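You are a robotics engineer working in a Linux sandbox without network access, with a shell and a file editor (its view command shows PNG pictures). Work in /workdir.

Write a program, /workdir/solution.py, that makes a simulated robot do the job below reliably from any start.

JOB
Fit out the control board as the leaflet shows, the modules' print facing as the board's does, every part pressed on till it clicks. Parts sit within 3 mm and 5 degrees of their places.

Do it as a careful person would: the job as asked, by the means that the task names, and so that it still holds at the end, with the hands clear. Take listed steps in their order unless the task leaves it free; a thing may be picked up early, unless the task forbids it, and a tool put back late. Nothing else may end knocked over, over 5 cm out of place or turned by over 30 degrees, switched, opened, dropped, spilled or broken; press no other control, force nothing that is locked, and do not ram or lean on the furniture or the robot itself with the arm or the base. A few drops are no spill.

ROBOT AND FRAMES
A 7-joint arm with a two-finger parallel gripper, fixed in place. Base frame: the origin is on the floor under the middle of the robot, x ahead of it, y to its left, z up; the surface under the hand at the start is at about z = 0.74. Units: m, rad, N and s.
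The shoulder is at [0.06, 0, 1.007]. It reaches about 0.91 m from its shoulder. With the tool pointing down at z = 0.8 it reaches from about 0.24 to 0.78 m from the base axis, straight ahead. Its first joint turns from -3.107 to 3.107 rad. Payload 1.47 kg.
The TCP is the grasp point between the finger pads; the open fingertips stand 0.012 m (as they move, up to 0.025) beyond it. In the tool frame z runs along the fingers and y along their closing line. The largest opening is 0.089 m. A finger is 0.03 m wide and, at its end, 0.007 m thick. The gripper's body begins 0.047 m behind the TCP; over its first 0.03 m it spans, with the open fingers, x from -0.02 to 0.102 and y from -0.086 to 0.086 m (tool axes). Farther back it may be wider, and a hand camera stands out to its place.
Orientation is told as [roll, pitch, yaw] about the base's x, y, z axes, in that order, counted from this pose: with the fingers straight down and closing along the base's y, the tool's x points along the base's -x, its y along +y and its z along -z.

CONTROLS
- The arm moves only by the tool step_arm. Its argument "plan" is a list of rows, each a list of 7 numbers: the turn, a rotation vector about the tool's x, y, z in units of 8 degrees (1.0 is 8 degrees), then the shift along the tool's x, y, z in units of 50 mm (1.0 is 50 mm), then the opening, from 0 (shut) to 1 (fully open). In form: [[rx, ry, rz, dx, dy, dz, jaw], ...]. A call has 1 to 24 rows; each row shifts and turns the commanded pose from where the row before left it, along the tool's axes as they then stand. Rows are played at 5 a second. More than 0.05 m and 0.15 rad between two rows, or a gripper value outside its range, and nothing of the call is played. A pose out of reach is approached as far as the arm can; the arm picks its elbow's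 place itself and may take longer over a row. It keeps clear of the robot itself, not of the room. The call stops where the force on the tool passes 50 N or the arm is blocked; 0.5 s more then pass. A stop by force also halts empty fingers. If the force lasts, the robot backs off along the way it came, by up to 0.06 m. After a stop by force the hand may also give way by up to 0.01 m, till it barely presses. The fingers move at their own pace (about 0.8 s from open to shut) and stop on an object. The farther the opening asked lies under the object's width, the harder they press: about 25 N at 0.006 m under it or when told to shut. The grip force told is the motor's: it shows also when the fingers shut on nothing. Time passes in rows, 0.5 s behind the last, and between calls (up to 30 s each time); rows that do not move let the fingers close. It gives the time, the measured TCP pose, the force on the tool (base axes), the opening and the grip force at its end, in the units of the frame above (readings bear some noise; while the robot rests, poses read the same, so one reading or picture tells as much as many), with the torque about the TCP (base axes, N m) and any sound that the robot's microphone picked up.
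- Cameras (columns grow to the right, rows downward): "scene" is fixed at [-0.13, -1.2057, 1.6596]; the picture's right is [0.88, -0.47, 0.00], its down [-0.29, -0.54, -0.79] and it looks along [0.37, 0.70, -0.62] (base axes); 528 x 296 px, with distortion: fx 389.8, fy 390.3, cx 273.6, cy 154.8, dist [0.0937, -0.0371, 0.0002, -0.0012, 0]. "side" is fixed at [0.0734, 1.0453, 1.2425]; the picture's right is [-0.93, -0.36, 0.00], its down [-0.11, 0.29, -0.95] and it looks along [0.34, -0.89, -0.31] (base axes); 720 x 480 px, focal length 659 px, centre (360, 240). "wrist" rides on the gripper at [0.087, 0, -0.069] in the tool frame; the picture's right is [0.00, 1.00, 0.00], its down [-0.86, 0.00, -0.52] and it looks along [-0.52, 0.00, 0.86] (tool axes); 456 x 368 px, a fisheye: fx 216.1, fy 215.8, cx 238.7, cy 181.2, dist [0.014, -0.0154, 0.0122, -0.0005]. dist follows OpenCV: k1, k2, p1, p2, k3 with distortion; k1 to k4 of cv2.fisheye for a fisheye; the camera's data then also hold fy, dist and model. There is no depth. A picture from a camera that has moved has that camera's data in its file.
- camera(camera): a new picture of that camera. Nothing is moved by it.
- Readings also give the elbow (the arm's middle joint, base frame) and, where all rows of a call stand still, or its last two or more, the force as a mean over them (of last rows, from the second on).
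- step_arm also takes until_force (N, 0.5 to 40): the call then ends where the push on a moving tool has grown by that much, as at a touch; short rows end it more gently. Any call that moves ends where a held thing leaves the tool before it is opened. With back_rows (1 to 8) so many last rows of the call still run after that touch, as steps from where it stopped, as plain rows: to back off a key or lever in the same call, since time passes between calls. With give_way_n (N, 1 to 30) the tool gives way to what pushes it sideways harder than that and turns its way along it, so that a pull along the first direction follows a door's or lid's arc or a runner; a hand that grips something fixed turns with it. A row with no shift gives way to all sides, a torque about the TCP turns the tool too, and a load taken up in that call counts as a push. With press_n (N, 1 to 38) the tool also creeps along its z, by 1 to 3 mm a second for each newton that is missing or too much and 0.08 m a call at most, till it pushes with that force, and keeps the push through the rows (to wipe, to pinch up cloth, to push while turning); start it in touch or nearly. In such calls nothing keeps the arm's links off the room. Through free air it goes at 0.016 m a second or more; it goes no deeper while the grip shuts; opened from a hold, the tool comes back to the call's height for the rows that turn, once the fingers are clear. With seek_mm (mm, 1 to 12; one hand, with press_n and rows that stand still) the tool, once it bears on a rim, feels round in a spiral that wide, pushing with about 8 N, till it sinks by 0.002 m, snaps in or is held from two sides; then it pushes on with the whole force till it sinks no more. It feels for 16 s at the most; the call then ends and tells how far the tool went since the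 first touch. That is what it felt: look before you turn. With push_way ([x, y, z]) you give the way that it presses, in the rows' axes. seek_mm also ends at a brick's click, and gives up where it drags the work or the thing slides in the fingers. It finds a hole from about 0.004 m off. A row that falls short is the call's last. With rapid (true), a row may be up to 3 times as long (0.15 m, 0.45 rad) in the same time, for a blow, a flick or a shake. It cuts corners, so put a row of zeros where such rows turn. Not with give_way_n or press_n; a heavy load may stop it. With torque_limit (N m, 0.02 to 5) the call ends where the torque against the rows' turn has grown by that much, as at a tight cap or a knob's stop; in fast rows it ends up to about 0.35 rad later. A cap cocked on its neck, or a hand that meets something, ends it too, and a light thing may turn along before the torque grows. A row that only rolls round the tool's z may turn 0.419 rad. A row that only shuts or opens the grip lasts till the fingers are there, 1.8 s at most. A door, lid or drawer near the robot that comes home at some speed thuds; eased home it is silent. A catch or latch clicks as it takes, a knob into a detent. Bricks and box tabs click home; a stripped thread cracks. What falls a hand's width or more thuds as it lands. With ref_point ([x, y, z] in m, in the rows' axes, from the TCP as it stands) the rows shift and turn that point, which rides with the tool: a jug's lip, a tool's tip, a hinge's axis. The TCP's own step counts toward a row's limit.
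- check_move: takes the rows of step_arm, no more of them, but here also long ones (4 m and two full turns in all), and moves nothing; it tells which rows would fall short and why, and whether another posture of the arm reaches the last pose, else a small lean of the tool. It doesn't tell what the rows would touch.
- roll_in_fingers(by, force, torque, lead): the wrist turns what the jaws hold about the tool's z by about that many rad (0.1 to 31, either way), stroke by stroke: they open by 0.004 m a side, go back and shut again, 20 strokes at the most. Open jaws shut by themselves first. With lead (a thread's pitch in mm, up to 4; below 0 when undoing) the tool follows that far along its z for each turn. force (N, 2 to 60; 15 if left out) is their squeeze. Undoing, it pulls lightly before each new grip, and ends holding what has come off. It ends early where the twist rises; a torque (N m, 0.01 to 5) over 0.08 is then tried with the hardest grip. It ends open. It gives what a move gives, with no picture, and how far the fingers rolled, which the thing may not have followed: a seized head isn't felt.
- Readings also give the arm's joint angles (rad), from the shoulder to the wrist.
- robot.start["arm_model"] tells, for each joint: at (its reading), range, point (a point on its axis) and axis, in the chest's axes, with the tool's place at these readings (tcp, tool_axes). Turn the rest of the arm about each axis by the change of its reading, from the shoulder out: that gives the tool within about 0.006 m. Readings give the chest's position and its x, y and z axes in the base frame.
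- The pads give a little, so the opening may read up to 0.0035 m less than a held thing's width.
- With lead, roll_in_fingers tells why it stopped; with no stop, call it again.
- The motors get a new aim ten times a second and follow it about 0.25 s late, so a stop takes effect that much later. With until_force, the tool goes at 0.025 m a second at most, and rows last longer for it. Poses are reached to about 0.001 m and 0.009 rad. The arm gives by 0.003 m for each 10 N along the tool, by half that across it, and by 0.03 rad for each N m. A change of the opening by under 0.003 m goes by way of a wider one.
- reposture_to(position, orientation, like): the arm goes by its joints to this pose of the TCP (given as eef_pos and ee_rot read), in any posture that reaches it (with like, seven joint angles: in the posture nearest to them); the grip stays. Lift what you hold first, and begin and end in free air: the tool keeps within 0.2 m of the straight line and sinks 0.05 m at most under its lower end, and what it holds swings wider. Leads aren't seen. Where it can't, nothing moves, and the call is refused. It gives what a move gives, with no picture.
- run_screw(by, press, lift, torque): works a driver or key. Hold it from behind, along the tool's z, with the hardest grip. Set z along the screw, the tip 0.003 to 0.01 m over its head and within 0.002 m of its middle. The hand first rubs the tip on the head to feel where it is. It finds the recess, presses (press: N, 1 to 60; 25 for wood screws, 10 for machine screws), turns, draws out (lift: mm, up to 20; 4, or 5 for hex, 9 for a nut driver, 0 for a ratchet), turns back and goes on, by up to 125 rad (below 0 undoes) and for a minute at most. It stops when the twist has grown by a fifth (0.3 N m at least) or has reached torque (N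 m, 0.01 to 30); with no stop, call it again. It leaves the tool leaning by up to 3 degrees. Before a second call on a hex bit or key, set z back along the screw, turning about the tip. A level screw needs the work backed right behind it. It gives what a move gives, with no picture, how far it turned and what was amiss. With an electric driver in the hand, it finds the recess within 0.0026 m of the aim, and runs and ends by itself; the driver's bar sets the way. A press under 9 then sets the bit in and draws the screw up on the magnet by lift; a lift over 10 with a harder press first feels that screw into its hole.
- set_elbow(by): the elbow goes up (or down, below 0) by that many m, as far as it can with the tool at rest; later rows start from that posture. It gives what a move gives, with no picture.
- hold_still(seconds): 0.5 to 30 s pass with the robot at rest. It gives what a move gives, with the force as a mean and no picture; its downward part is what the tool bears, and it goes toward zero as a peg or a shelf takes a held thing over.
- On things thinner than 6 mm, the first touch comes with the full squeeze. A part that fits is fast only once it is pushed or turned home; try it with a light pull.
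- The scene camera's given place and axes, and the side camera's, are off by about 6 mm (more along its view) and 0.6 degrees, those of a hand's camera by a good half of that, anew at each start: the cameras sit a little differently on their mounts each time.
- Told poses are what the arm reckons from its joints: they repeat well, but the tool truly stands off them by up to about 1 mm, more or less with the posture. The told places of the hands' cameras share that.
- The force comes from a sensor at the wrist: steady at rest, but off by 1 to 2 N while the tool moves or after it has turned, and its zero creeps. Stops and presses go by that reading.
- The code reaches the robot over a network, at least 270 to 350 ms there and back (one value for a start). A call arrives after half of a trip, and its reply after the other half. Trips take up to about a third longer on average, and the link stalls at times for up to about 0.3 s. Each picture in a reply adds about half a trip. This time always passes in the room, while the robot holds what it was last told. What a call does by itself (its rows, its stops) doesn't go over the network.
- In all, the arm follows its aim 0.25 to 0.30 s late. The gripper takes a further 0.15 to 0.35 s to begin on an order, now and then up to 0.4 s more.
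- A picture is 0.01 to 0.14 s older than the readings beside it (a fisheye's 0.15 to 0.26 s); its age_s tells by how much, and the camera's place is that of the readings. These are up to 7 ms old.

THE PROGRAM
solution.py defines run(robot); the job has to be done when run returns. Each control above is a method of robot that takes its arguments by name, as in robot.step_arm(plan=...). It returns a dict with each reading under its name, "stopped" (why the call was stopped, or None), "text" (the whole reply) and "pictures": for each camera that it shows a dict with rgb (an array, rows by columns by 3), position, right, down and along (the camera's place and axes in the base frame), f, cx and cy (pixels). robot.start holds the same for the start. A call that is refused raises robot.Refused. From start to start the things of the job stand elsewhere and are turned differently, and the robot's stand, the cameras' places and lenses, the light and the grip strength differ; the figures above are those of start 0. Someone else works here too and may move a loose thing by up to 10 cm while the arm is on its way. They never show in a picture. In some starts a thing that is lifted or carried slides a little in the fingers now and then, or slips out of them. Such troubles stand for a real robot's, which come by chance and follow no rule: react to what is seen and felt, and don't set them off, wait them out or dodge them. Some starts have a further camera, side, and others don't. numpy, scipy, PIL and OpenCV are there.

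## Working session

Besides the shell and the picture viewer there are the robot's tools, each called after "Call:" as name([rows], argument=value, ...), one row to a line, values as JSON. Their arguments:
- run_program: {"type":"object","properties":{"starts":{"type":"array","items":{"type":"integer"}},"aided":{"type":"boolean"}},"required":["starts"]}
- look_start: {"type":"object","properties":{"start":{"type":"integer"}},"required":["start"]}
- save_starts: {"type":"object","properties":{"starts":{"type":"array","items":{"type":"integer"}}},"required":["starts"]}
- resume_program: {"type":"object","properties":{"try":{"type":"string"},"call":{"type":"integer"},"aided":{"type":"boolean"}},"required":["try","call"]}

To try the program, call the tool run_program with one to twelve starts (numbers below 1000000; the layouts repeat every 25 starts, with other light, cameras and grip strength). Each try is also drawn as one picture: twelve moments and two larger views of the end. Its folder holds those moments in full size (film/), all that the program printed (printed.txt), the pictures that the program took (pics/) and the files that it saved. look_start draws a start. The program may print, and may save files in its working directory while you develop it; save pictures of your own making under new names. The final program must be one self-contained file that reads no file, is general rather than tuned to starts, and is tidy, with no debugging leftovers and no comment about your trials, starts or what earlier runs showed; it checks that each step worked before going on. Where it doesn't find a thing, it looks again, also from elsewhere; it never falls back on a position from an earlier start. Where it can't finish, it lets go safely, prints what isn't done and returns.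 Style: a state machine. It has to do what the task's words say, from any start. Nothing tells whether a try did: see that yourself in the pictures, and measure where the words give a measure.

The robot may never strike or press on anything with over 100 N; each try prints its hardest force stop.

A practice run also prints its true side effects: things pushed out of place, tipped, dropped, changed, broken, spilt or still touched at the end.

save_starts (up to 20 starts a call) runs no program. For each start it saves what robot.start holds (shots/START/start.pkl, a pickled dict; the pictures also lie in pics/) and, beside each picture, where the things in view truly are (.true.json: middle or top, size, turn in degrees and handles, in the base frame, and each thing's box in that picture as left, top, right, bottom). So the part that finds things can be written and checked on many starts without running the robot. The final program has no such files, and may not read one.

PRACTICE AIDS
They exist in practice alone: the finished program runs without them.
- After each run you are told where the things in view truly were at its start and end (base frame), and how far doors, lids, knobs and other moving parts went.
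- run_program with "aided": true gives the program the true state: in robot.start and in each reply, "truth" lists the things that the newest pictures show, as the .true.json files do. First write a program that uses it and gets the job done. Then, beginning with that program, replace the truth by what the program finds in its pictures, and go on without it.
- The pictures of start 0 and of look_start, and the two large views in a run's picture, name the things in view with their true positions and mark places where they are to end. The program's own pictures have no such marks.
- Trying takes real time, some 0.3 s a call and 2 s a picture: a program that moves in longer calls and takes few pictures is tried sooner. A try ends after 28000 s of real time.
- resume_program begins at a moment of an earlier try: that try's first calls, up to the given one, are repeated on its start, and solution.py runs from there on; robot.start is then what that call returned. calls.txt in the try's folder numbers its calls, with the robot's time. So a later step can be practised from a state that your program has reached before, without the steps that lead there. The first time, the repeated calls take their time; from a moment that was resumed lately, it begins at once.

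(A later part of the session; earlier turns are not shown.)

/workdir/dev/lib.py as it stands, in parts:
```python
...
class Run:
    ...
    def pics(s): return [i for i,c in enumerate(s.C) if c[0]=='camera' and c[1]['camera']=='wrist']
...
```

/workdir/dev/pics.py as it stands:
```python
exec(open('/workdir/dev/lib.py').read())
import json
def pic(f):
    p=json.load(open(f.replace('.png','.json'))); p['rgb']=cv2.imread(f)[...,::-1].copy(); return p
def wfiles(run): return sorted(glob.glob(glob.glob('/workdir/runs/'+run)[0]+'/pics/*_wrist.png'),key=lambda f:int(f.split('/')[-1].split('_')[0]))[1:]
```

Call:
run_program(starts=[1055,2001,2028,2054,2083,2110,2139,2168,2194,2220,2246,2273], aided=false)

```text
start 1055: the program ran to its end; ended at 1203 s after 506 calls; force stops 0; side effects: none; picture: runs/023_start1055/film.png
truly, at the start (base frame, m): circuit breaker middle [0.631, -0.288, 0.775], turned -70.0 degrees; power supply middle [0.496, -0.713, 0.776], turned 128.0 degrees; logic controller middle [0.3, -0.39, 0.771], turned 108.0 degrees; input module middle [0.56, -0.633, 0.769], turned 121.0 degrees; output module middle [0.525, -0.565, 0.769], turned 89.0 degrees; terminal block middle [0.407, 0.184, 0.762], turned 125.0 degrees; terminal block middle [0.414, -0.758, 0.762], turned -43.0 degrees; terminal block middle [0.468, 0.036, 0.762], turned 112.0 degrees; fuse base middle [0.292, 0.152, 0.756], turned -109.0 degrees; relay base middle [0.653, 0.029, 0.754], turned -96.0 degrees; relay base middle [0.381, -0.023, 0.754], turned 107.0 degrees; button board middle [0.315, -0.605, 0.76], turned -47.0 degrees; terminal plug middle [0.493, -0.029, 0.752], turned 93.0 degrees; terminal plug middle [0.316, -0.077, 0.752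], turned -103.0 degrees; memory module middle [0.465, 0.217, 0.755], turned -180.0 degrees; relay middle [0.317, -0.025, 0.76], turned -92.0 degrees
truly, at the end (base frame, m): circuit breaker middle [0.506, -0.196, 0.79], turned -90.0 degrees; power supply middle [0.506, -0.246, 0.79], turned -90.0 degrees; logic controller middle [0.506, -0.311, 0.785], turned -90.0 degrees; input module middle [0.506, -0.37, 0.783], turned -90.0 degrees; output module middle [0.506, -0.408, 0.783], turned -90.0 degrees; terminal block middle [0.394, -0.183, 0.776], turned -90.0 degrees; terminal block middle [0.394, -0.209, 0.776], turned -90.0 degrees; terminal block middle [0.394, -0.235, 0.776], turned -90.0 degrees; fuse base middle [0.394, -0.262, 0.77], turned -90.0 degrees; relay base middle [0.394, -0.296, 0.768], turned -90.0 degrees; relay base middle [0.394, -0.337, 0.768], turned -90.0 degrees; button board middle [0.394, -0.394, 0.774], turned -90.0 degrees; terminal plug middle [0.507, -0.374, 0.817], turned 89.0 degrees; terminal plug middle [0.506, -0.412, 0.817], turned -90.0 degrees; memory module middle [0.507, -0.334, 0.824], turned -90.0 degrees; relay middle [0.394, -0.296, 0.795], turned -90.0 degrees
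All 18 parts have clicked home.

start 2001: the program ran to its end; ended at 1052 s after 435 calls; force stops 0; side effects: none; picture: runs/023_start2001/film.png
truly, at the start (base frame, m): circuit breaker middle [0.512, 0.661, 0.775], turned 95.0 degrees; power supply middle [0.769, 0.158, 0.776], turned 40.0 degrees; logic controller middle [0.741, -0.194, 0.771], turned 132.0 degrees; input module middle [0.658, -0.164, 0.769], turned 133.0 degrees; output module middle [0.361, 0.117, 0.769], turned -99.0 degrees; terminal block middle [0.53, 0.387, 0.762], turned 27.0 degrees; terminal block middle [0.653, 0.005, 0.762], turned -32.0 degrees; terminal block middle [0.469, 0.038, 0.762], turned -71.0 degrees; fuse base middle [0.453, 0.519, 0.756], turned -144.0 degrees; relay base middle [0.293, 0.324, 0.754], turned -154.0 degrees; relay base middle [0.36, 0.273, 0.754], turned 119.0 degrees; button board middle [0.556, -0.088, 0.76], turned -43.0 degrees; terminal plug middle [0.23, 0.455, 0.752], turned -101.0 degrees; terminal plug middle [0.722, 0.196, 0.752], turned 21.0 degrees; memory module middle [0.094, 0.445, 0.755], turned 24.0 degrees; relay middle [0.207, 0.649, 0.76], turned 2.0 degrees
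truly, at the end (base frame, m): circuit breaker middle [0.496, 0.29, 0.789], turned -45.0 degrees; power supply middle [0.531, 0.255, 0.79], turned -45.0 degrees; logic controller middle [0.578, 0.208, 0.785], turned -45.0 degrees; input module middle [0.619, 0.167, 0.783], turned -45.0 degrees; output module middle [0.646, 0.14, 0.783], turned -45.0 degrees; terminal block middle [0.408, 0.22, 0.776], turned -45.0 degrees; terminal block middle [0.426, 0.202, 0.776], turned -45.0 degrees; terminal block middle [0.445, 0.183, 0.776], turned -45.0 degrees; fuse base middle [0.464, 0.164, 0.77], turned -45.0 degrees; relay base middle [0.488, 0.14, 0.768], turned -45.0 degrees; relay base middle [0.517, 0.111, 0.768], turned -45.0 degrees; button board middle [0.557, 0.071, 0.774], turned -45.0 degrees; terminal plug middle [0.622, 0.165, 0.817], turned -45.0 degrees; terminal plug middle [0.649, 0.138, 0.817], turned 135.0 degrees; memory module middle [0.595, 0.192, 0.824], turned 134.0 degrees; relay middle [0.517, 0.112, 0.795], turned 135.0 degrees
All 18 parts have clicked home.

start 2028: the program ran to its end; ended at 985 s after 417 calls; force stops 0; side effects: none; picture: runs/023_start2028/film.png
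truly, at the start (base frame, m): circuit breaker middle [0.371, 0.014, 0.775], turned 155.0 degrees; power supply middle [0.343, -0.413, 0.776], turned 77.0 degrees; logic controller middle [0.504, -0.557, 0.771], turned 55.0 degrees; input module middle [0.514, -0.396, 0.769], turned 82.0 degrees; output module middle [0.596, -0.221, 0.769], turned -114.0 degrees; terminal block middle [0.296, 0.088, 0.762], turned -112.0 degrees; terminal block middle [0.539, -0.667, 0.762], turned 116.0 degrees; terminal block middle [0.323, 0.208, 0.762], turned 25.0 degrees; fuse base middle [0.315, -0.154, 0.756], turned -154.0 degrees; relay base middle [0.722, 0.129, 0.754], turned -134.0 degrees; relay base middle [0.479, 0.324, 0.754], turned -21.0 degrees; button board middle [0.319, -0.553, 0.76], turned 169.0 degrees; terminal plug middle [0.467, 0.052, 0.752], turned 94.0 degrees; terminal plug middle [0.284, 0.145, 0.752], turned 119.0 degrees; memory module middle [0.464, 0.092, 0.755], turned -131.0 degrees; relay middle [0.409, 0.08, 0.76], turned -142.0 degrees
truly, at the end (base frame, m): circuit breaker middle [0.506, -0.096, 0.789], turned -90.0 degrees; power supply middle [0.506, -0.146, 0.79], turned -90.0 degrees; logic controller middle [0.506, -0.212, 0.785], turned -90.0 degrees; input module middle [0.506, -0.27, 0.783], turned -90.0 degrees; output module middle [0.506, -0.308, 0.783], turned -90.0 degrees; terminal block middle [0.394, -0.083, 0.776], turned -90.0 degrees; terminal block middle [0.394, -0.109, 0.776], turned -90.0 degrees; terminal block middle [0.394, -0.136, 0.776], turned -90.0 degrees; fuse base middle [0.394, -0.162, 0.77], turned -90.0 degrees; relay base middle [0.394, -0.196, 0.768], turned -90.0 degrees; relay base middle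 [0.394, -0.237, 0.768], turned -90.0 degrees; button board middle [0.394, -0.294, 0.774], turned -90.0 degrees; terminal plug middle [0.506, -0.274, 0.817], turned 90.0 degrees; terminal plug middle [0.506, -0.312, 0.817], turned -90.0 degrees; memory module middle [0.507, -0.235, 0.824], turned -90.0 degrees; relay middle [0.394, -0.236, 0.795], turned -90.0 degrees
All 18 parts have clicked home.

start 2054: the program ran to its end; ended at 1493 s after 609 calls; force stops 0; side effects: none; picture: runs/023_start2054/film.png
truly, at the start (base frame, m): circuit breaker middle [0.336, 0.783, 0.775], turned -41.0 degrees; power supply middle [0.803, -0.084, 0.776], turned -145.0 degrees; logic controller middle [0.666, -0.002, 0.771], turned 165.0 degrees; input module middle [0.777, 0.156, 0.769], turned -149.0 degrees; output module middle [0.396, 0.155, 0.769], turned 111.0 degrees; terminal block middle [0.437, 0.633, 0.762], turned -86.0 degrees; terminal block middle [0.513, 0.06, 0.762], turned 111.0 degrees; terminal block middle [0.603, 0.392, 0.762], turned 156.0 degrees; fuse base middle [0.282, 0.489, 0.756], turned -78.0 degrees; relay base middle [0.241, 0.302, 0.754], turned -59.0 degrees; relay base middle [0.303, 0.276, 0.754], turned -35.0 degrees; button board middle [0.752, 0.051, 0.76], turned -123.0 degrees; terminal plug middle [0.094, 0.421, 0.752], turned -119.0 degrees; terminal plug middle [0.222, 0.649, 0.752], turned -48.0 degrees; memory module middle [0.419, 0.413, 0.755], turned -45.0 degrees; relay middle [0.354, 0.366, 0.755], turned -105.0 degrees
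truly, at the end (base frame, m): circuit breaker middle [0.496, 0.361, 0.789], turned -45.0 degrees; power supply middle [0.531, 0.326, 0.79], turned -45.0 degrees; logic controller middle [0.578, 0.279, 0.785], turned -45.0 degrees; input module middle [0.619, 0.238, 0.783], turned -45.0 degrees; output module middle [0.646, 0.211, 0.783], turned -45.0 degrees; terminal block middle [0.408, 0.291, 0.776], turned -45.0 degrees; terminal block middle [0.426, 0.273, 0.776], turned -46.0 degrees; terminal block middle [0.445, 0.254, 0.776], turned -45.0 degrees; fuse base middle [0.464, 0.235, 0.77], turned -45.0 degrees; relay base middle [0.488, 0.211, 0.768], turned -45.0 degrees; relay base middle [0.517, 0.182, 0.768], turned -45.0 degrees; button board middle [0.557, 0.142, 0.774], turned -45.0 degrees; terminal plug middle [0.623, 0.235, 0.817], turned -45.0 degrees; terminal plug middle [0.649, 0.209, 0.817], turned 135.0 degrees; memory module middle [0.595, 0.263, 0.824], turned 135.0 degrees; relay middle [0.516, 0.182, 0.795], turned 135.0 degrees
All 18 parts have clicked home.

start 2083: the program ran to its end; ended at 1128 s after 468 calls; force stops 0; side effects: none; picture: runs/023_start2083/film.png
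truly, at the start (base frame, m): circuit breaker middle [0.239, 0.354, 0.775], turned 61.0 degrees; power supply middle [0.907, 0.049, 0.776], turned -28.0 degrees; logic controller middle [0.575, 0.037, 0.771], turned -83.0 degrees; input module middle [0.842, 0.108, 0.769], turned -92.0 degrees; output module middle [0.74, -0.114, 0.769], turned -142.0 degrees; terminal block middle [0.314, 0.373, 0.762], turned 88.0 degrees; terminal block middle [0.629, -0.029, 0.762], turned -22.0 degrees; terminal block middle [0.151, 0.406, 0.762], turned -35.0 degrees; fuse base middle [0.247, 0.746, 0.756], turned 131.0 degrees; relay base middle [0.244, 0.55, 0.754], turned -116.0 degrees; relay base middle [0.145, 0.552, 0.754], turned -134.0 degrees; button board middle [0.758, -0.016, 0.76], turned 167.0 degrees; terminal plug middle [0.188, 0.611, 0.752], turned -101.0 degrees; terminal plug middle [0.324, 0.479, 0.752], turned -35.0 degrees; memory module middle [0.524, 0.499, 0.755], turned 73.0 degrees; relay middle [0.359, 0.711, 0.76], turned -94.0 degrees
truly, at the end (base frame, m): circuit breaker middle [0.461, 0.396, 0.789], turned -45.0 degrees; power supply middle [0.496, 0.361, 0.79], turned -45.0 degrees; logic controller middle [0.543, 0.315, 0.785], turned -45.0 degrees; input module middle [0.584, 0.273, 0.783], turned -45.0 degrees; output module middle [0.611, 0.246, 0.783], turned -45.0 degrees; terminal block middle [0.372, 0.326, 0.776], turned -45.0 degrees; terminal block middle [0.391, 0.308, 0.776], turned -45.0 degrees; terminal block middle [0.409, 0.289, 0.776], turned -45.0 degrees; fuse base middle [0.428, 0.27, 0.77], turned -45.0 degrees; relay base middle [0.453, 0.246, 0.768], turned -45.0 degrees; relay base middle [0.481, 0.217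, 0.768], turned -45.0 degrees; button board middle [0.522, 0.177, 0.774], turned -45.0 degrees; terminal plug middle [0.587, 0.271, 0.817], turned -45.0 degrees; terminal plug middle [0.614, 0.244, 0.817], turned -45.0 degrees; memory module middle [0.559, 0.299, 0.824], turned 135.0 degrees; relay middle [0.453, 0.246, 0.795], turned -45.0 degrees
All 18 parts have clicked home.

start 2110: the program ran to its end; ended at 936 s after 411 calls; force stops 0; side effects: none; picture: runs/023_start2110/film.png
truly, at the start (base frame, m): circuit breaker middle [0.41, 0.408, 0.775], turned 28.0 degrees; power supply middle [0.333, -0.197, 0.776], turned -97.0 degrees; logic controller middle [0.497, -0.329, 0.771], turned -21.0 degrees; input module middle [0.421, -0.152, 0.769], turned 138.0 degrees; output module middle [0.71, -0.174, 0.769], turned 15.0 degrees; terminal block middle [0.625, 0.152, 0.762], turned 178.0 degrees; terminal block middle [0.618, -0.151, 0.762], turned 146.0 degrees; terminal block middle [0.315, 0.213, 0.762], turned 49.0 degrees; fuse base middle [0.376, 0.286, 0.756], turned -143.0 degrees; relay base middle [0.334, 0.549, 0.754], turned -15.0 degrees; relay base middle [0.502, 0.633, 0.754], turned 151.0 degrees; button board middle [0.313, -0.039, 0.76], turned 179.0 degrees; terminal plug middle [0.475, 0.419, 0.752], turned -47.0 degrees; terminal plug middle [0.498, 0.335, 0.752], turned 3.0 degrees; memory module middle [0.434, 0.482, 0.755], turned -178.0 degrees; relay middle [0.699, 0.473, 0.76], turned -40.0 degrees
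truly, at the end (base frame, m): circuit breaker middle [0.556, 0.204, 0.789], turned -90.0 degrees; power supply middle [0.556, 0.155, 0.79], turned -90.0 degrees; logic controller middle [0.556, 0.089, 0.785], turned -90.0 degrees; input module middle [0.556, 0.031, 0.783], turned -90.0 degrees; output module middle [0.556, -0.007, 0.783], turned -90.0 degrees; terminal block middle [0.444, 0.217, 0.776], turned -90.0 degrees; terminal block middle [0.444, 0.191, 0.776], turned -90.0 degrees; terminal block middle [0.444, 0.165, 0.776], turned -90.0 degrees; fuse base middle [0.444, 0.138, 0.77], turned -90.0 degrees; relay base middle [0.444, 0.103, 0.768], turned -90.0 degrees; relay base middle [0.444, 0.064, 0.768], turned -90.0 degrees; button board middle [0.444, 0.007, 0.774], turned -90.0 degrees; terminal plug middle [0.557, 0.027, 0.817], turned -90.0 degrees; terminal plug middle [0.556, -0.012, 0.817], turned -90.0 degrees; memory module middle [0.556, 0.066, 0.824], turned 90.0 degrees; relay middle [0.445, 0.064, 0.795], turned 90.0 degrees
All 18 parts have clicked home.

start 2139: the program ran to its end; ended at 943 s after 401 calls; force stops 0; side effects: none; picture: runs/023_start2139/film.png
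truly, at the start (base frame, m): circuit breaker middle [0.242, 0.315, 0.775], turned -102.0 degrees; power supply middle [0.582, 0.427, 0.776], turned 21.0 degrees; logic controller middle [0.711, -0.132, 0.771], turned -72.0 degrees; input module middle [0.81, 0.006, 0.769], turned 100.0 degrees; output module middle [0.595, -0.038, 0.769], turned -130.0 degrees; terminal block middle [0.255, 0.422, 0.762], turned 117.0 degrees; terminal block middle [0.546, 0.045, 0.762], turned -154.0 degrees; terminal block middle [0.308, 0.383, 0.762], turned 151.0 degrees; fuse base middle [0.476, 0.643, 0.756], turned -84.0 degrees; relay base middle [0.122, 0.466, 0.754], turned -8.0 degrees; relay base middle [0.335, 0.24, 0.754], turned -42.0 degrees; button board middle [0.73, 0.09, 0.76], turned -122.0 degrees; terminal plug middle [0.14, 0.551, 0.752], turned -137.0 degrees; terminal plug middle [0.486, 0.442, 0.752], turned -44.0 degrees; memory module middle [0.325, 0.673, 0.755], turned 1.0 degrees; relay middle [0.421, 0.431, 0.76], turned 28.0 degrees
truly, at the end (base frame, m): circuit breaker middle [0.496, 0.361, 0.789], turned -45.0 degrees; power supply middle [0.531, 0.326, 0.79], turned -45.0 degrees; logic controller middle [0.578, 0.279, 0.785], turned -45.0 degrees; input module middle [0.619, 0.238, 0.783], turned -45.0 degrees; output module middle [0.646, 0.211, 0.783], turned -45.0 degrees; terminal block middle [0.408, 0.291, 0.776], turned -46.0 degrees; terminal block middle [0.426, 0.272, 0.776], turned -45.0 degrees; terminal block middle [0.445, 0.254, 0.776], turned -45.0 degrees; fuse base middle [0.464, 0.235, 0.77], turned -45.0 degrees; relay base middle [0.488, 0.21, 0.768], turned -45.0 degrees; relay base middle [0.517, 0.182, 0.768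], turned -45.0 degrees; button board middle [0.557, 0.142, 0.774], turned -45.0 degrees; terminal plug middle [0.622, 0.236, 0.817], turned 134.0 degrees; terminal plug middle [0.649, 0.209, 0.817], turned -45.0 degrees; memory module middle [0.595, 0.263, 0.824], turned -45.0 degrees; relay middle [0.516, 0.182, 0.795], turned -45.0 degrees
All 18 parts have clicked home.

start 2168: the program ran to its end; ended at 1466 s after 610 calls; force stops 0; side effects: none; picture: runs/023_start2168/film.png
truly, at the start (base frame, m): circuit breaker middle [0.361, 0.459, 0.775], turned 17.0 degrees; power supply middle [0.83, -0.095, 0.776], turned -157.0 degrees; logic controller middle [0.71, 0.004, 0.771], turned -104.0 degrees; input module middle [0.811, 0.115, 0.769], turned 7.0 degrees; output module middle [0.485, 0.068, 0.769], turned 142.0 degrees; terminal block middle [0.337, 0.233, 0.762], turned -64.0 degrees; terminal block middle [0.613, 0.034, 0.762], turned -31.0 degrees; terminal block middle [0.216, 0.315, 0.762], turned 5.0 degrees; fuse base middle [0.265, 0.502, 0.756], turned 119.0 degrees; relay base middle [0.582, 0.418, 0.754], turned 8.0 degrees; relay base middle [0.415, 0.672, 0.754], turned 125.0 degrees; button board middle [0.856, 0.262, 0.76], turned 155.0 degrees; terminal plug middle [0.206, 0.676, 0.752], turned 144.0 degrees; terminal plug middle [0.728, 0.285, 0.752], turned -30.0 degrees; memory module middle [0.424, 0.412, 0.745], turned -56.0 degrees; relay middle [0.204, 0.524, 0.76], turned -72.0 degrees
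truly, at the end (base frame, m): circuit breaker middle [0.496, 0.36, 0.789], turned -45.0 degrees; power supply middle [0.531, 0.326, 0.79], turned -45.0 degrees; logic controller middle [0.578, 0.279, 0.785], turned -45.0 degrees; input module middle [0.619, 0.238, 0.783], turned -45.0 degrees; output module middle [0.646, 0.211, 0.783], turned -45.0 degrees; terminal block middle [0.408, 0.291, 0.776], turned -45.0 degrees; terminal block middle [0.426, 0.272, 0.776], turned -45.0 degrees; terminal block middle [0.445, 0.254, 0.776], turned -45.0 degrees; fuse base middle [0.464, 0.235, 0.77], turned -45.0 degrees; relay base middle [0.488, 0.21, 0.768], turned -45.0 degrees; relay base middle [0.517, 0.182, 0.768], turned -45.0 degrees; button board middle [0.557, 0.142, 0.775], turned -45.0 degrees; terminal plug middle [0.649, 0.209, 0.817], turned 135.0 degrees; terminal plug middle [0.622, 0.235, 0.817], turned 134.0 degrees; memory module middle [0.595, 0.263, 0.824], turned -45.0 degrees; relay middle [0.488, 0.21, 0.795], turned -45.0 degrees
All 18 parts have clicked home.

start 2194: the program ran to its end; ended at 1443 s after 595 calls; force stops 0; side effects: none; picture: runs/023_start2194/film.png
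truly, at the start (base frame, m): circuit breaker middle [0.258, 0.316, 0.775], turned -83.0 degrees; power supply middle [0.84, 0.009, 0.776], turned -176.0 degrees; logic controller middle [0.809, -0.12, 0.771], turned -82.0 degrees; input module middle [0.848, -0.22, 0.769], turned -175.0 degrees; output module middle [0.542, 0.018, 0.769], turned -175.0 degrees; terminal block middle [0.41, 0.236, 0.762], turned 150.0 degrees; terminal block middle [0.765, 0.066, 0.762], turned -32.0 degrees; terminal block middle [0.457, 0.124, 0.762], turned 46.0 degrees; fuse base middle [0.349, 0.278, 0.756], turned 101.0 degrees; relay base middle [0.261, 0.599, 0.754], turned -41.0 degrees; relay base middle [0.191, 0.474, 0.754], turned -20.0 degrees; button board middle [0.694, -0.063, 0.76], turned -106.0 degrees; terminal plug middle [0.549, 0.374, 0.759], turned 85.0 degrees; terminal plug middle [0.626, 0.388, 0.752], turned -105.0 degrees; memory module middle [0.572, 0.52, 0.755], turned -66.0 degrees; relay middle [0.407, 0.4, 0.76], turned -81.0 degrees
truly, at the end (base frame, m): circuit breaker middle [0.567, 0.29, 0.789], turned -45.0 degrees; power supply middle [0.601, 0.255, 0.79], turned -45.0 degrees; logic controller middle [0.649, 0.208, 0.785], turned -45.0 degrees; input module middle [0.69, 0.167, 0.783], turned -45.0 degrees; output module middle [0.717, 0.14, 0.783], turned -45.0 degrees; terminal block middle [0.479, 0.22, 0.776], turned -45.0 degrees; terminal block middle [0.497, 0.202, 0.776], turned -45.0 degrees; terminal block middle [0.516, 0.183, 0.776], turned -45.0 degrees; fuse base middle [0.535, 0.164, 0.77], turned -45.0 degrees; relay base middle [0.559, 0.14, 0.768], turned -45.0 degrees; relay base middle [0.587, 0.111, 0.768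], turned -45.0 degrees; button board middle [0.628, 0.071, 0.774], turned -45.0 degrees; terminal plug middle [0.72, 0.138, 0.817], turned -45.0 degrees; terminal plug middle [0.693, 0.165, 0.817], turned -45.0 degrees; memory module middle [0.666, 0.192, 0.824], turned 135.0 degrees; relay middle [0.559, 0.139, 0.795], turned -45.0 degrees
All 18 parts have clicked home.

start 2220: the program ran to its end; ended at 971 s after 415 calls; force stops 0; side effects: none; picture: runs/023_start2220/film.png
truly, at the start (base frame, m): circuit breaker middle [0.094, 0.444, 0.775], turned -49.0 degrees; power supply middle [0.506, 0.058, 0.776], turned 150.0 degrees; logic controller middle [0.914, 0.127, 0.771], turned -10.0 degrees; input module middle [0.721, -0.033, 0.769], turned -171.0 degrees; output module middle [0.82, -0.059, 0.769], turned 148.0 degrees; terminal block middle [0.128, 0.684, 0.762], turned 10.0 degrees; terminal block middle [0.656, 0.177, 0.762], turned 70.0 degrees; terminal block middle [0.28, 0.268, 0.762], turned 91.0 degrees; fuse base middle [0.265, 0.355, 0.756], turned 179.0 degrees; relay base middle [0.373, 0.451, 0.754], turned 24.0 degrees; relay base middle [0.104, 0.571, 0.754], turned -121.0 degrees; button board middle [0.621, 0.015, 0.76], turned -160.0 degrees; terminal plug middle [0.228, 0.581, 0.752], turned 156.0 degrees; terminal plug middle [0.59, 0.426, 0.752], turned -6.0 degrees; memory module middle [0.416, 0.659, 0.755], turned -93.0 degrees; relay middle [0.206, 0.434, 0.76], turned -165.0 degrees
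truly, at the end (base frame, m): circuit breaker middle [0.461, 0.396, 0.789], turned -45.0 degrees; power supply middle [0.496, 0.361, 0.79], turned -45.0 degrees; logic controller middle [0.543, 0.314, 0.785], turned -45.0 degrees; input module middle [0.583, 0.274, 0.783], turned -45.0 degrees; output module middle [0.611, 0.246, 0.783], turned -45.0 degrees; terminal block middle [0.373, 0.326, 0.776], turned -45.0 degrees; terminal block middle [0.391, 0.308, 0.776], turned -45.0 degrees; terminal block middle [0.409, 0.289, 0.776], turned -45.0 degrees; fuse base middle [0.428, 0.27, 0.77], turned -45.0 degrees; relay base middle [0.453, 0.246, 0.768], turned -45.0 degrees; relay base middle [0.481, 0.217, 0.768], turned -45.0 degrees; button board middle [0.522, 0.177, 0.774], turned -45.0 degrees; terminal plug middle [0.587, 0.271, 0.817], turned 135.0 degrees; terminal plug middle [0.614, 0.244, 0.817], turned 135.0 degrees; memory module middle [0.559, 0.299, 0.824], turned 135.0 degrees; relay middle [0.48, 0.218, 0.795], turned -45.0 degrees
All 18 parts have clicked home.

start 2246: the program ran to its end; ended at 1400 s after 595 calls; force stops 0; side effects: none; picture: runs/023_start2246/film.png
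truly, at the start (base frame, m): circuit breaker middle [0.444, 0.508, 0.775], turned 137.0 degrees; power supply middle [0.485, -0.182, 0.776], turned 179.0 degrees; logic controller middle [0.337, -0.312, 0.771], turned -178.0 degrees; input module middle [0.709, -0.197, 0.769], turned 96.0 degrees; output module middle [0.375, -0.454, 0.769], turned -53.0 degrees; terminal block middle [0.391, 0.23, 0.762], turned 99.0 degrees; terminal block middle [0.597, -0.341, 0.762], turned 67.0 degrees; terminal block middle [0.28, 0.221, 0.762], turned 43.0 degrees; fuse base middle [0.692, 0.424, 0.756], turned 51.0 degrees; relay base middle [0.437, 0.287, 0.754], turned -174.0 degrees; relay base middle [0.332, 0.443, 0.754], turned -132.0 degrees; button board middle [0.347, -0.195, 0.76], turned -168.0 degrees; terminal plug middle [0.516, 0.34, 0.747], turned 1.0 degrees; terminal plug middle [0.659, 0.336, 0.752], turned -48.0 degrees; memory module middle [0.659, 0.288, 0.755], turned -129.0 degrees; relay middle [0.469, 0.363, 0.76], turned -3.0 degrees
truly, at the end (base frame, m): circuit breaker middle [0.506, 0.154, 0.789], turned -90.0 degrees; power supply middle [0.506, 0.105, 0.79], turned -90.0 degrees; logic controller middle [0.506, 0.039, 0.785], turned -90.0 degrees; input module middle [0.506, -0.019, 0.783], turned -90.0 degrees; output module middle [0.506, -0.058, 0.783], turned -90.0 degrees; terminal block middle [0.394, 0.167, 0.776], turned -90.0 degrees; terminal block middle [0.394, 0.141, 0.776], turned -90.0 degrees; terminal block middle [0.394, 0.115, 0.776], turned -90.0 degrees; fuse base middle [0.394, 0.088, 0.77], turned -90.0 degrees; relay base middle [0.394, 0.054, 0.768], turned -90.0 degrees; relay base middle [0.394, 0.014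, 0.768], turned -90.0 degrees; button board middle [0.394, -0.043, 0.774], turned -90.0 degrees; terminal plug middle [0.507, -0.062, 0.817], turned -90.0 degrees; terminal plug middle [0.506, -0.023, 0.817], turned -90.0 degrees; memory module middle [0.507, 0.016, 0.824], turned -90.0 degrees; relay middle [0.395, 0.014, 0.795], turned 90.0 degrees
All 18 parts have clicked home.

start 2273: the program ran to its end; ended at 1201 s after 499 calls; force stops 0; side effects: none; picture: runs/023_start2273/film.png
truly, at the start (base frame, m): circuit breaker middle [0.683, -0.047, 0.775], turned 7.0 degrees; power supply middle [0.401, -0.62, 0.776], turned 71.0 degrees; logic controller middle [0.393, -0.523, 0.771], turned 28.0 degrees; input module middle [0.394, -0.744, 0.769], turned 82.0 degrees; output module middle [0.299, -0.298, 0.769], turned 125.0 degrees; terminal block middle [0.348, -0.03, 0.762], turned 17.0 degrees; terminal block middle [0.533, -0.559, 0.762], turned 50.0 degrees; terminal block middle [0.287, -0.22, 0.762], turned 131.0 degrees; fuse base middle [0.291, 0.145, 0.756], turned -85.0 degrees; relay base middle [0.766, 0.087, 0.754], turned -12.0 degrees; relay base middle [0.472, 0.217, 0.754], turned -169.0 degrees; button board middle [0.301, -0.498, 0.76], turned 102.0 degrees; terminal plug middle [0.743, 0.185, 0.752], turned -10.0 degrees; terminal plug middle [0.459, -0.024, 0.752], turned -9.0 degrees; memory module middle [0.43, 0.098, 0.755], turned -123.0 degrees; relay middle [0.503, 0.124, 0.752], turned -178.0 degrees
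truly, at the end (base frame, m): circuit breaker middle [0.506, -0.197, 0.789], turned -90.0 degrees; power supply middle [0.506, -0.246, 0.79], turned -90.0 degrees; logic controller middle [0.506, -0.312, 0.785], turned -90.0 degrees; input module middle [0.506, -0.37, 0.783], turned -90.0 degrees; output module middle [0.506, -0.408, 0.783], turned -90.0 degrees; terminal block middle [0.394, -0.183, 0.776], turned -90.0 degrees; terminal block middle [0.394, -0.209, 0.776], turned -90.0 degrees; terminal block middle [0.394, -0.235, 0.776], turned -90.0 degrees; fuse base middle [0.394, -0.262, 0.77], turned -91.0 degrees; relay base middle [0.394, -0.297, 0.768], turned -90.0 degrees; relay base middle [0.394, -0.337, 0.768], turned -90.0 degrees; button board middle [0.394, -0.394, 0.774], turned -90.0 degrees; terminal plug middle [0.507, -0.412, 0.817], turned -90.0 degrees; terminal plug middle [0.506, -0.374, 0.817], turned 90.0 degrees; memory module middle [0.506, -0.335, 0.824], turned -91.0 degrees; relay middle [0.394, -0.337, 0.795], turned -90.0 degrees
All 18 parts have clicked home.
```

```bash
cd /workdir; md5sum solution.py; ls; ls dev | head -80; ls -d */023* 2>/dev/null
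```

```text
3b7c622907dfae04c9b116e06435ba13  solution.py
dev
pics
runs
shots
solution.py
src
start0
v
D
L
Q
ba.py
ba17.pkl
ba2.py
bad1.pkl
bad2.pkl
build.sh
cal.pkl
cal17.pkl
cases
col.pkl
cs.py
debug.py
det
e.py
ed.py
ex_close.py
ex_survey.py
exarm.py
exbase.py
geo.py
hold1.pkl
hold2.pkl
lib.py
meas.py
mkcases.py
notch.pkl
pics.py
replay.py
t.py
t2.py
t3.py
t4.py
t_board.py
t_box.py
t_c2.py
t_c3.py
t_c4.py
t_cal.py
t_close.py
t_col.py
t_cov.py
t_cs.py
t_cv.py
t_cw.py
t_dbg.py
t_drop.py
t_end.py
t_ev.py
t_find.py
t_hand.py
t_hold.py
t_hot.py
t_hv.py
t_ik.py
t_insp.py
t_k2.py
t_leaf.py
t_lf.py
t_ls.py
t_meas.py
t_meas2.py
t_notch.py
t_notch2.py
t_p2.py
t_plan.py
t_search.py
t_show.py
t_st.py
t_stand.py
t_sv.py
t_track.py
t_wedge.py
runs/023_start1055
runs/023_start2001
runs/023_start2028
runs/023_start2054
runs/023_start2083
runs/023_start2110
runs/023_start2139
runs/023_start2168
runs/023_start2194
runs/023_start2220
runs/023_start2246
runs/023_start2273
```

```bash
cd /workdir/dev; export OMP_NUM_THREADS=1; cat t_end.py; echo ------; cat t_ev.py; echo -----; python t_end.py '023*'
```

```text
exec(open('/workdir/dev/pics.py').read())
import re
tiles=[]
for d in sorted(glob.glob('/workdir/runs/'+sys.argv[1])):
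    run=d.split('/')[-1]; F=wfiles(run); V=[View(pic(f),.0888) for f in F[:15]]
    b,C,f=calibrate(*reconcile(max(map(sight_board,V[:3]),key=lambda s:s[0])[1],V[:3]),V[:3]); b,C,f=calibrate(b,C,V)
    E=[View(pic(f),.038,C) for f in F[-3:]]; r=Room(); r.board=b; r.mounted=list(KIT); pal=read_palette(V,b); out=[]
    for it in KIT:
        fd=Finder(E,pal,r.things(it)); g=fd.search(it.shape,[r.seat(it)],ball(.009,.0015))[0]
        g=fit(it.shape,g,E,ANY_WAY,r.things(it))[0]
        out.append((np.linalg.norm(apply(g,it.shape.middle)-apply(r.seat(it),it.shape.middle))/MM,apart(g,r.seat(it))[1]/DEG))
    out=np.array(out); print(run,'cal %.2f'%f,'worst mm %.1f (%s) deg %.1f (%s)'%(out[:,0].max(),KIT[out[:,0].argmax()].name,out[:,1].max(),KIT[out[:,1].argmax()].name),'K1,K2,fuse',out[15:].round(1).tolist())
    P=apply(b,lattice(np.linspace(-.165,.165,480),np.linspace(.125,-.115,350),.045)).transpose(1,0,2)
    im=sample(E[1].rgb,E[1].project(P),smooth=cv2.INTER_CUBIC); im=np.ascontiguousarray((255*np.clip(im/255,0,1)**.75).astype(np.uint8)); cv2.putText(im,run[9:],(4,180),0,.6,(255,0,0),2); tiles.append(im)
    s=''.join({'reposture_to':'R','camera':'c','step_arm':'s'}[l.split()[3]] for l in open(d+'/calls.txt'))
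    ev=[]
    for m in re.finditer(r'(?P<M>R+cs+cs{3,4}R+cs+cs{5,9}(?=R))|(?P<T>R+cs+cs{3,4}R+cs+cs{3}(?=R))|(?P<L>(R+c(?=R))+)|(?P<X>R+[cs]+)',s):
        ev.append({'M':'M','T':'t','L':'l%d'%m[0].count('c'),'X':'[%d:%s]'%(m.start()+1,m[0])}[m.lastgroup])
    print('    ',' '.join(e for e in ev if e!='l1'))
cv2.imwrite('/tmp/a.png',np.vstack([np.hstack(tiles[i:i+4]) for i in range(0,12,4)])[...,::-1])
------
exec(open('/workdir/dev/pics.py').read())
EV=[(1027,159),(1055,117),(1055,429),(1055,503),(1055,595),(1162,39),(1281,56),(1281,272),(1281,302)]
tiles=[]
def T(run,F,cams,j):
    im=cv2.resize(cv2.imread(F[j])[:310],None,fx=.7,fy=.7,interpolation=cv2.INTER_AREA); im=(255*(im/255)**.75).astype(np.uint8); cv2.putText(im,'%d #%d'%(run,cams[j]),(4,16),0,.5,(0,255,255),1); return im
def load(st):
    d=glob.glob(f'/workdir/runs/022_start{st}')[0]
    return wfiles(d.split('/')[-1]),[int(l.split()[0]) for l in open(d+'/calls.txt') if 'camera' in l]
for st,k in EV:
    F,cams=load(st); j=max(i for i,c in enumerate(cams) if c<k); tiles+=[T(st,F,cams,j),T(st,F,cams,j+2)]
for st,ks in ((1055,(189,194,201,209,213,261)),(1162,(306,312,314,320,327,339))):
    F,cams=load(st); tiles+=[T(st,F,cams,int(np.abs(np.array(cams)-k).argmin())) for k in ks]
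cv2.imwrite('/tmp/a.png',np.vstack([np.hstack(tiles[i:i+6]) for i in range(0,len(tiles),6)]))
-----
023_start1055 cal 0.76 worst mm 2.2 (power supply) deg 3.3 (black relay base) K1,K2,fuse [[0.5, 0.8], [0.8, 1.4], [0.6, 0.5]]
     l15 M t [62:Rcscsssss] l8 M [103:Rcscssss] [111:Rcss] [115:Rcscsss] l8 M t M t M M t M M M M M M M t M M t M M M l3
023_start2001 cal 0.70 worst mm 1.7 (memory module) deg 3.8 (black relay base) K1,K2,fuse [[0.8, 1.1], [1.0, 2.0], [0.5, 0.9]]
     l15 [31:RRcscss] l8 t M t M M M M M M M t M M M M M M M M M M l3
023_start2028 cal 0.71 worst mm 1.8 (fuse base) deg 3.7 (input plug) K1,K2,fuse [[1.1, 1.0], [1.1, 3.2], [0.9, 1.1]]
     l15 M M t M M M t M t M M M M M M M M M t M M M l3
023_start2054 cal 0.75 worst mm 3.6 (blue terminal) deg 2.8 (relay K1) K1,K2,fuse [[2.0, 2.8], [1.2, 2.7], [1.2, 1.5]]
     l15 t M t M M t M M t M M M [228:RRcs] [232:Rcscsss] l9 M M M M [335:Rcscsss] [342:Rcss] l8 t l8 M M [430:RRcscsss] [438:RRss] l8 M M M t l8 M [557:RRcscssss] [566:Rss] l8 M l3
023_start2083 cal 0.77 worst mm 2.1 (output plug) deg 2.2 (relay K2) K1,K2,fuse [[1.4, 1.3], [1.1, 2.2], [1.0, 0.5]]
     l18 M t M M t M M M M M t M M M M M M M t M [376:Rcss] l8 t l8 M M l3
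023_start2110 cal 0.79 worst mm 1.2 (blue terminal) deg 2.9 (black relay base) K1,K2,fuse [[0.8, 1.5], [0.9, 2.8], [0.3, 1.1]]
     l15 M M M M M M M M M M t M M [262:RRcscsssss] l8 M M M M t M M l3
023_start2139 cal 0.73 worst mm 1.7 (input plug) deg 3.3 (input plug) K1,K2,fuse [[1.6, 1.5], [1.0, 2.3], [1.0, 1.5]]
     l15 M M M t M M M M M t M M M M M M t M M M M l3
023_start2168 cal 0.73 worst mm 2.4 (fuse) deg 2.8 (relay K2) K1,K2,fuse [[1.6, 0.8], [1.7, 2.8], [2.4, 1.8]]
     l15 M t M [77:Rcscsss] [84:Rss] l16 t t l8 t l8 M M M M M M M M t M [384:RRcscsssss] l8 t M [443:RRcscsss] [451:Rss] l8 M M t l8 M M M M l3
023_start2194 cal 0.66 worst mm 1.7 (blue terminal) deg 4.2 (black relay base) K1,K2,fuse [[0.7, 1.1], [1.7, 2.3], [0.6, 1.3]]
     l18 [39:Rcscss] l8 M t M t M t M M M t M M M M M M M M t M M [416:Rcscsss] [423:Rss] l16 t l8 M t l8 t l8 M l3
023_start2220 cal 0.75 worst mm 1.6 (power supply) deg 3.0 (yellow terminal) K1,K2,fuse [[1.1, 0.9], [0.5, 2.9], [0.7, 0.5]]
     l15 M M t M M t M M M M M M M M M M t M M M t M l3
023_start2246 cal 0.77 worst mm 1.8 (memory module) deg 6.4 (black relay base) K1,K2,fuse [[1.7, 2.6], [0.9, 2.5], [0.3, 1.5]]
     l15 [31:RRcscss] l8 M M M M M M [160:RRcscsss] [168:Rss] l9 M [210:Rcscssss] [218:Rcss] [222:RRcs] [226:Rcscsss] l9 M t M M [321:RRcscsssss] M [349:Rcscsssss] l8 M M t l8 t l8 M M M M t [551:Rcss] l8 M l3
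023_start2273 cal 0.78 worst mm 1.4 (relay K2) deg 3.8 (black relay base) K1,K2,fuse [[1.0, 1.2], [1.4, 2.2], [0.6, 0.7]]
     l15 M M M [84:Rcscssssss] [94:RRcss] [99:Rcss] [103:Rcscsss] l7 M t M M M t M M M t M M M M M M M t l7 M M l3
```

View /tmp/a.png

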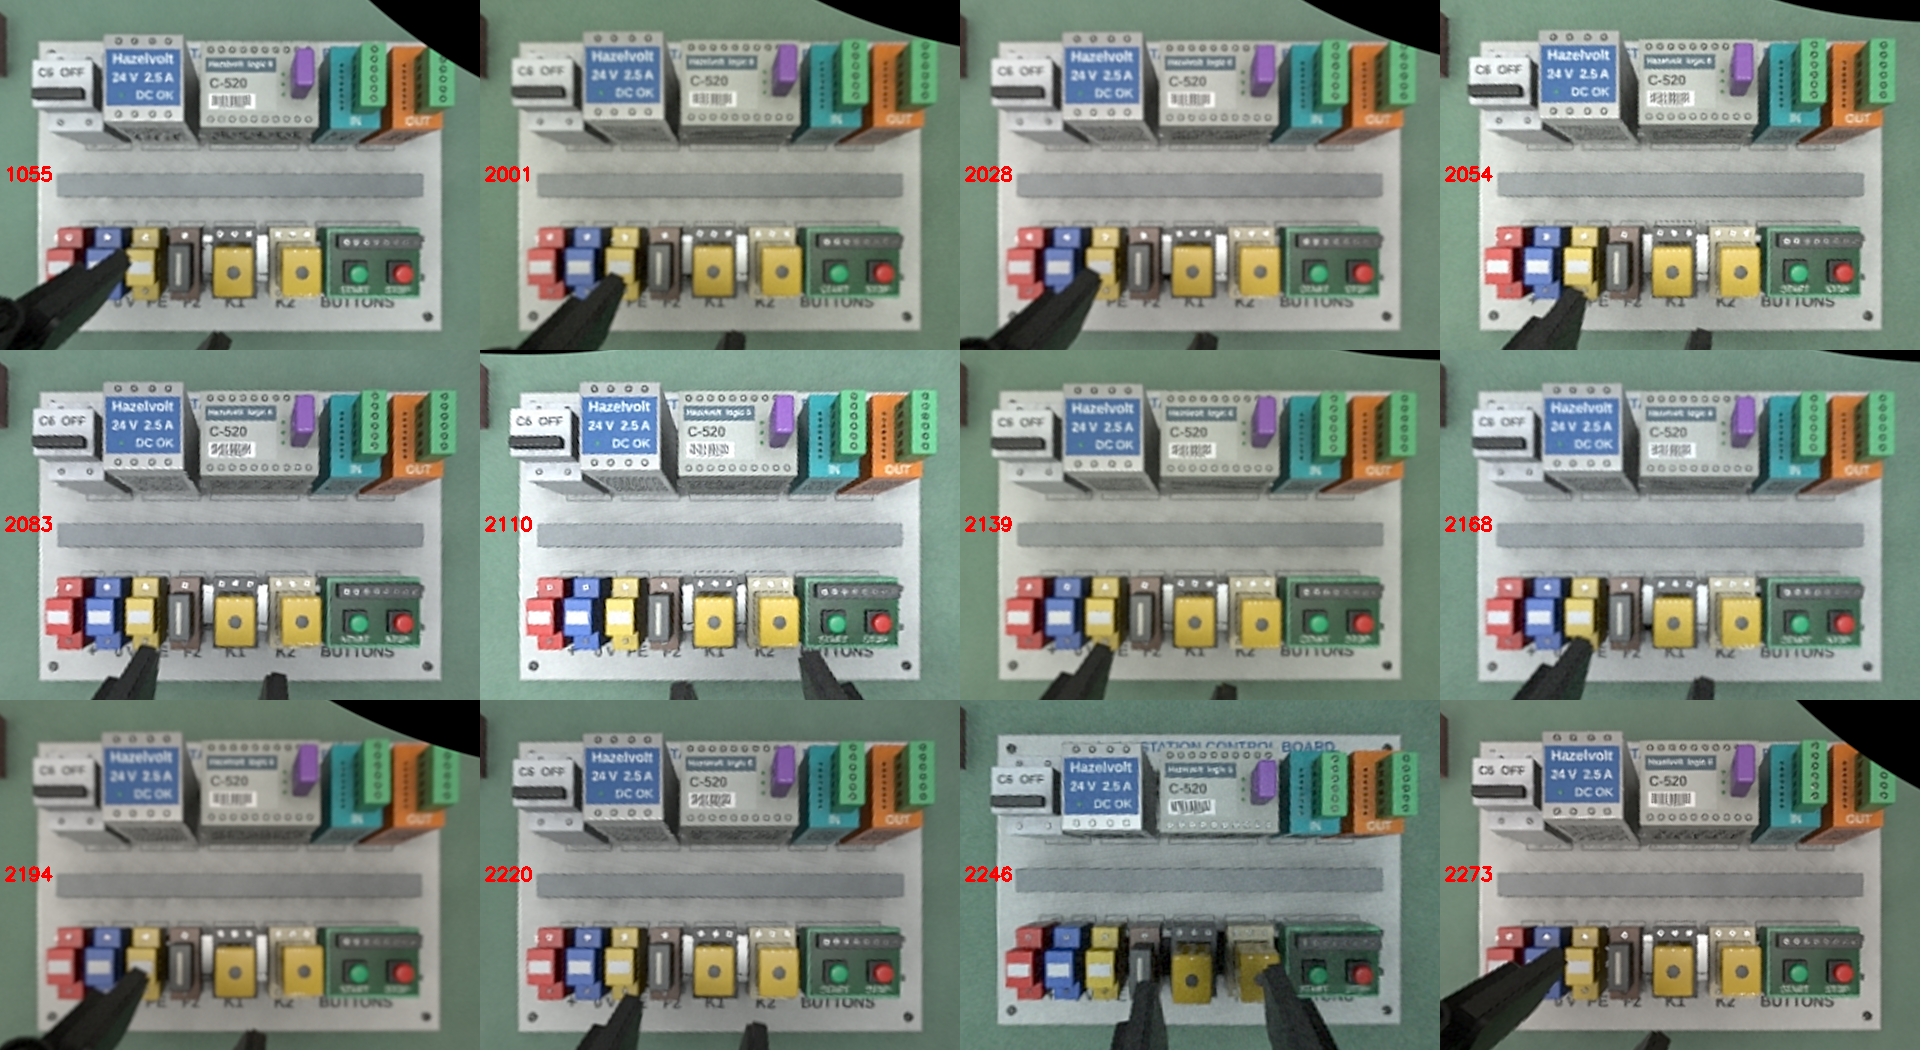

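```bash
cd /workdir; ls runs/023_start2054; for d in runs/023*; do echo $d; cat $d/printed.txt | tail -5; done; head -5 runs/023_start2054/calls.txt
```

```text
calls.txt
film
film.png
pics
printed.txt
solution.py
runs/023_start1055
All 18 parts have clicked home.
runs/023_start2001
All 18 parts have clicked home.
runs/023_start2028
All 18 parts have clicked home.
runs/023_start2054
All 18 parts have clicked home.
runs/023_start2083
All 18 parts have clicked home.
runs/023_start2110
All 18 parts have clicked home.
runs/023_start2139
All 18 parts have clicked home.
runs/023_start2168
All 18 parts have clicked home.
runs/023_start2194
All 18 parts have clicked home.
runs/023_start2220
All 18 parts have clicked home.
runs/023_start2246
All 18 parts have clicked home.
runs/023_start2273
All 18 parts have clicked home.
1 1.9 s reposture_to
2 2.3 s camera
3 5.7 s reposture_to
4 6.0 s camera
5 9.3 s reposture_to
```

```bash
cd /workdir/dev; export OMP_NUM_THREADS=1; cat > t_ev2.py <<'E'
exec(open('/workdir/dev/pics.py').read())
EV=[(1055,62),(1055,103),(2054,228),(2054,335),(2054,430),(2054,557),(2083,376),(2110,262),(2168,77),(2168,384),(2168,443),(2194,416),(2246,160),(2246,210),(2246,321),(2246,349),(2246,551),(2273,84),(2001,31),(2194,39),(2246,31)]
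def T(run,F,cams,j):
    im=cv2.resize(cv2.imread(F[j])[:320],None,fx=.7,fy=.7,interpolation=cv2.INTER_AREA); im=(255*(im/255)**.75).astype(np.uint8); cv2.putText(im,'%d #%d'%(run,cams[j]),(4,16),0,.5,(0,255,255),1); return im
def load(st):
    d=glob.glob(f'/workdir/runs/023_start{st}')[0]
    return wfiles(d.split('/')[-1]),[int(l.split()[0]) for l in open(d+'/calls.txt') if 'camera' in l]
rows=[]
for st,k in EV:
    F,cams=load(st); j=min(i for i,c in enumerate(cams) if c>k); rows.append(np.hstack([T(st,F,cams,j+i) for i in range(6)]))
for n,i in enumerate(range(0,len(rows),6)): cv2.imwrite('/tmp/e%d.png'%n,np.vstack(rows[i:i+6]))
E
python t_ev2.py; ls /tmp/e?.png; ls /workdir/runs/023_start2054/film; grep -n "^class \|    def " /workdir/solution.py | sed -n '/class Job\|class Fitter\|class Machine/,$p'
```

```text
/tmp/e0.png
/tmp/e1.png
/tmp/e2.png
/tmp/e3.png
00_0s.png
01_40s.png
02_102s.png
03_168s.png
04_247s.png
05_349s.png
06_485s.png
07_680s.png
08_910s.png
09_1123s.png
10_1316s.png
11_1493s.png
1388:class Job:
1391:    def __init__(self, robot):
1404:    def run(self):
1415:    def again(self, what, most):
1420:    def give_up(self, reason):
1424:    def finder(self, views, *without):
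1427:    def load(self):
1432:    def holding(self):
1435:    def travel(self, goal):
1439:    def rise(self):
1442:    def let_go(self, play):
1447:    def look_from(self, tools):
1450:    def look_over(self, eyes, height, aside=np.zeros(3)):
1454:    def revisit(self, first_views):
1463:    def board_guesses(self):
1474:    def missing(self):
1479:    def lose(self, item, near):
1485:    def take_stock(self, views):
1494:    def confirm(self, item, view):
1500:    def follow_part(self):
1511:    def follow_hold(self):
1522:    def follow_seat(self, view):
1530:    def aim(self, above=0.0):
1534:    def height(self):
1538:    def missed(self):
1548:    def dropped(self):
1556:    def elsewhere(self):
1569:    def find_board(self):
1587:    def survey(self):
1617:    def choose(self):
1638:    def search(self):
1661:    def read_key(self):
1674:    def approach(self):
1684:    def grasp(self):
1697:    def lift(self):
1706:    def carry(self):
1717:    def set_down(self):
1737:    def align(self):
1752:    def press(self):
1763:    def retry(self):
1776:    def release(self):
1783:    def inspect(self):
1794:    def finish(self):
1803:    def report(self):
```

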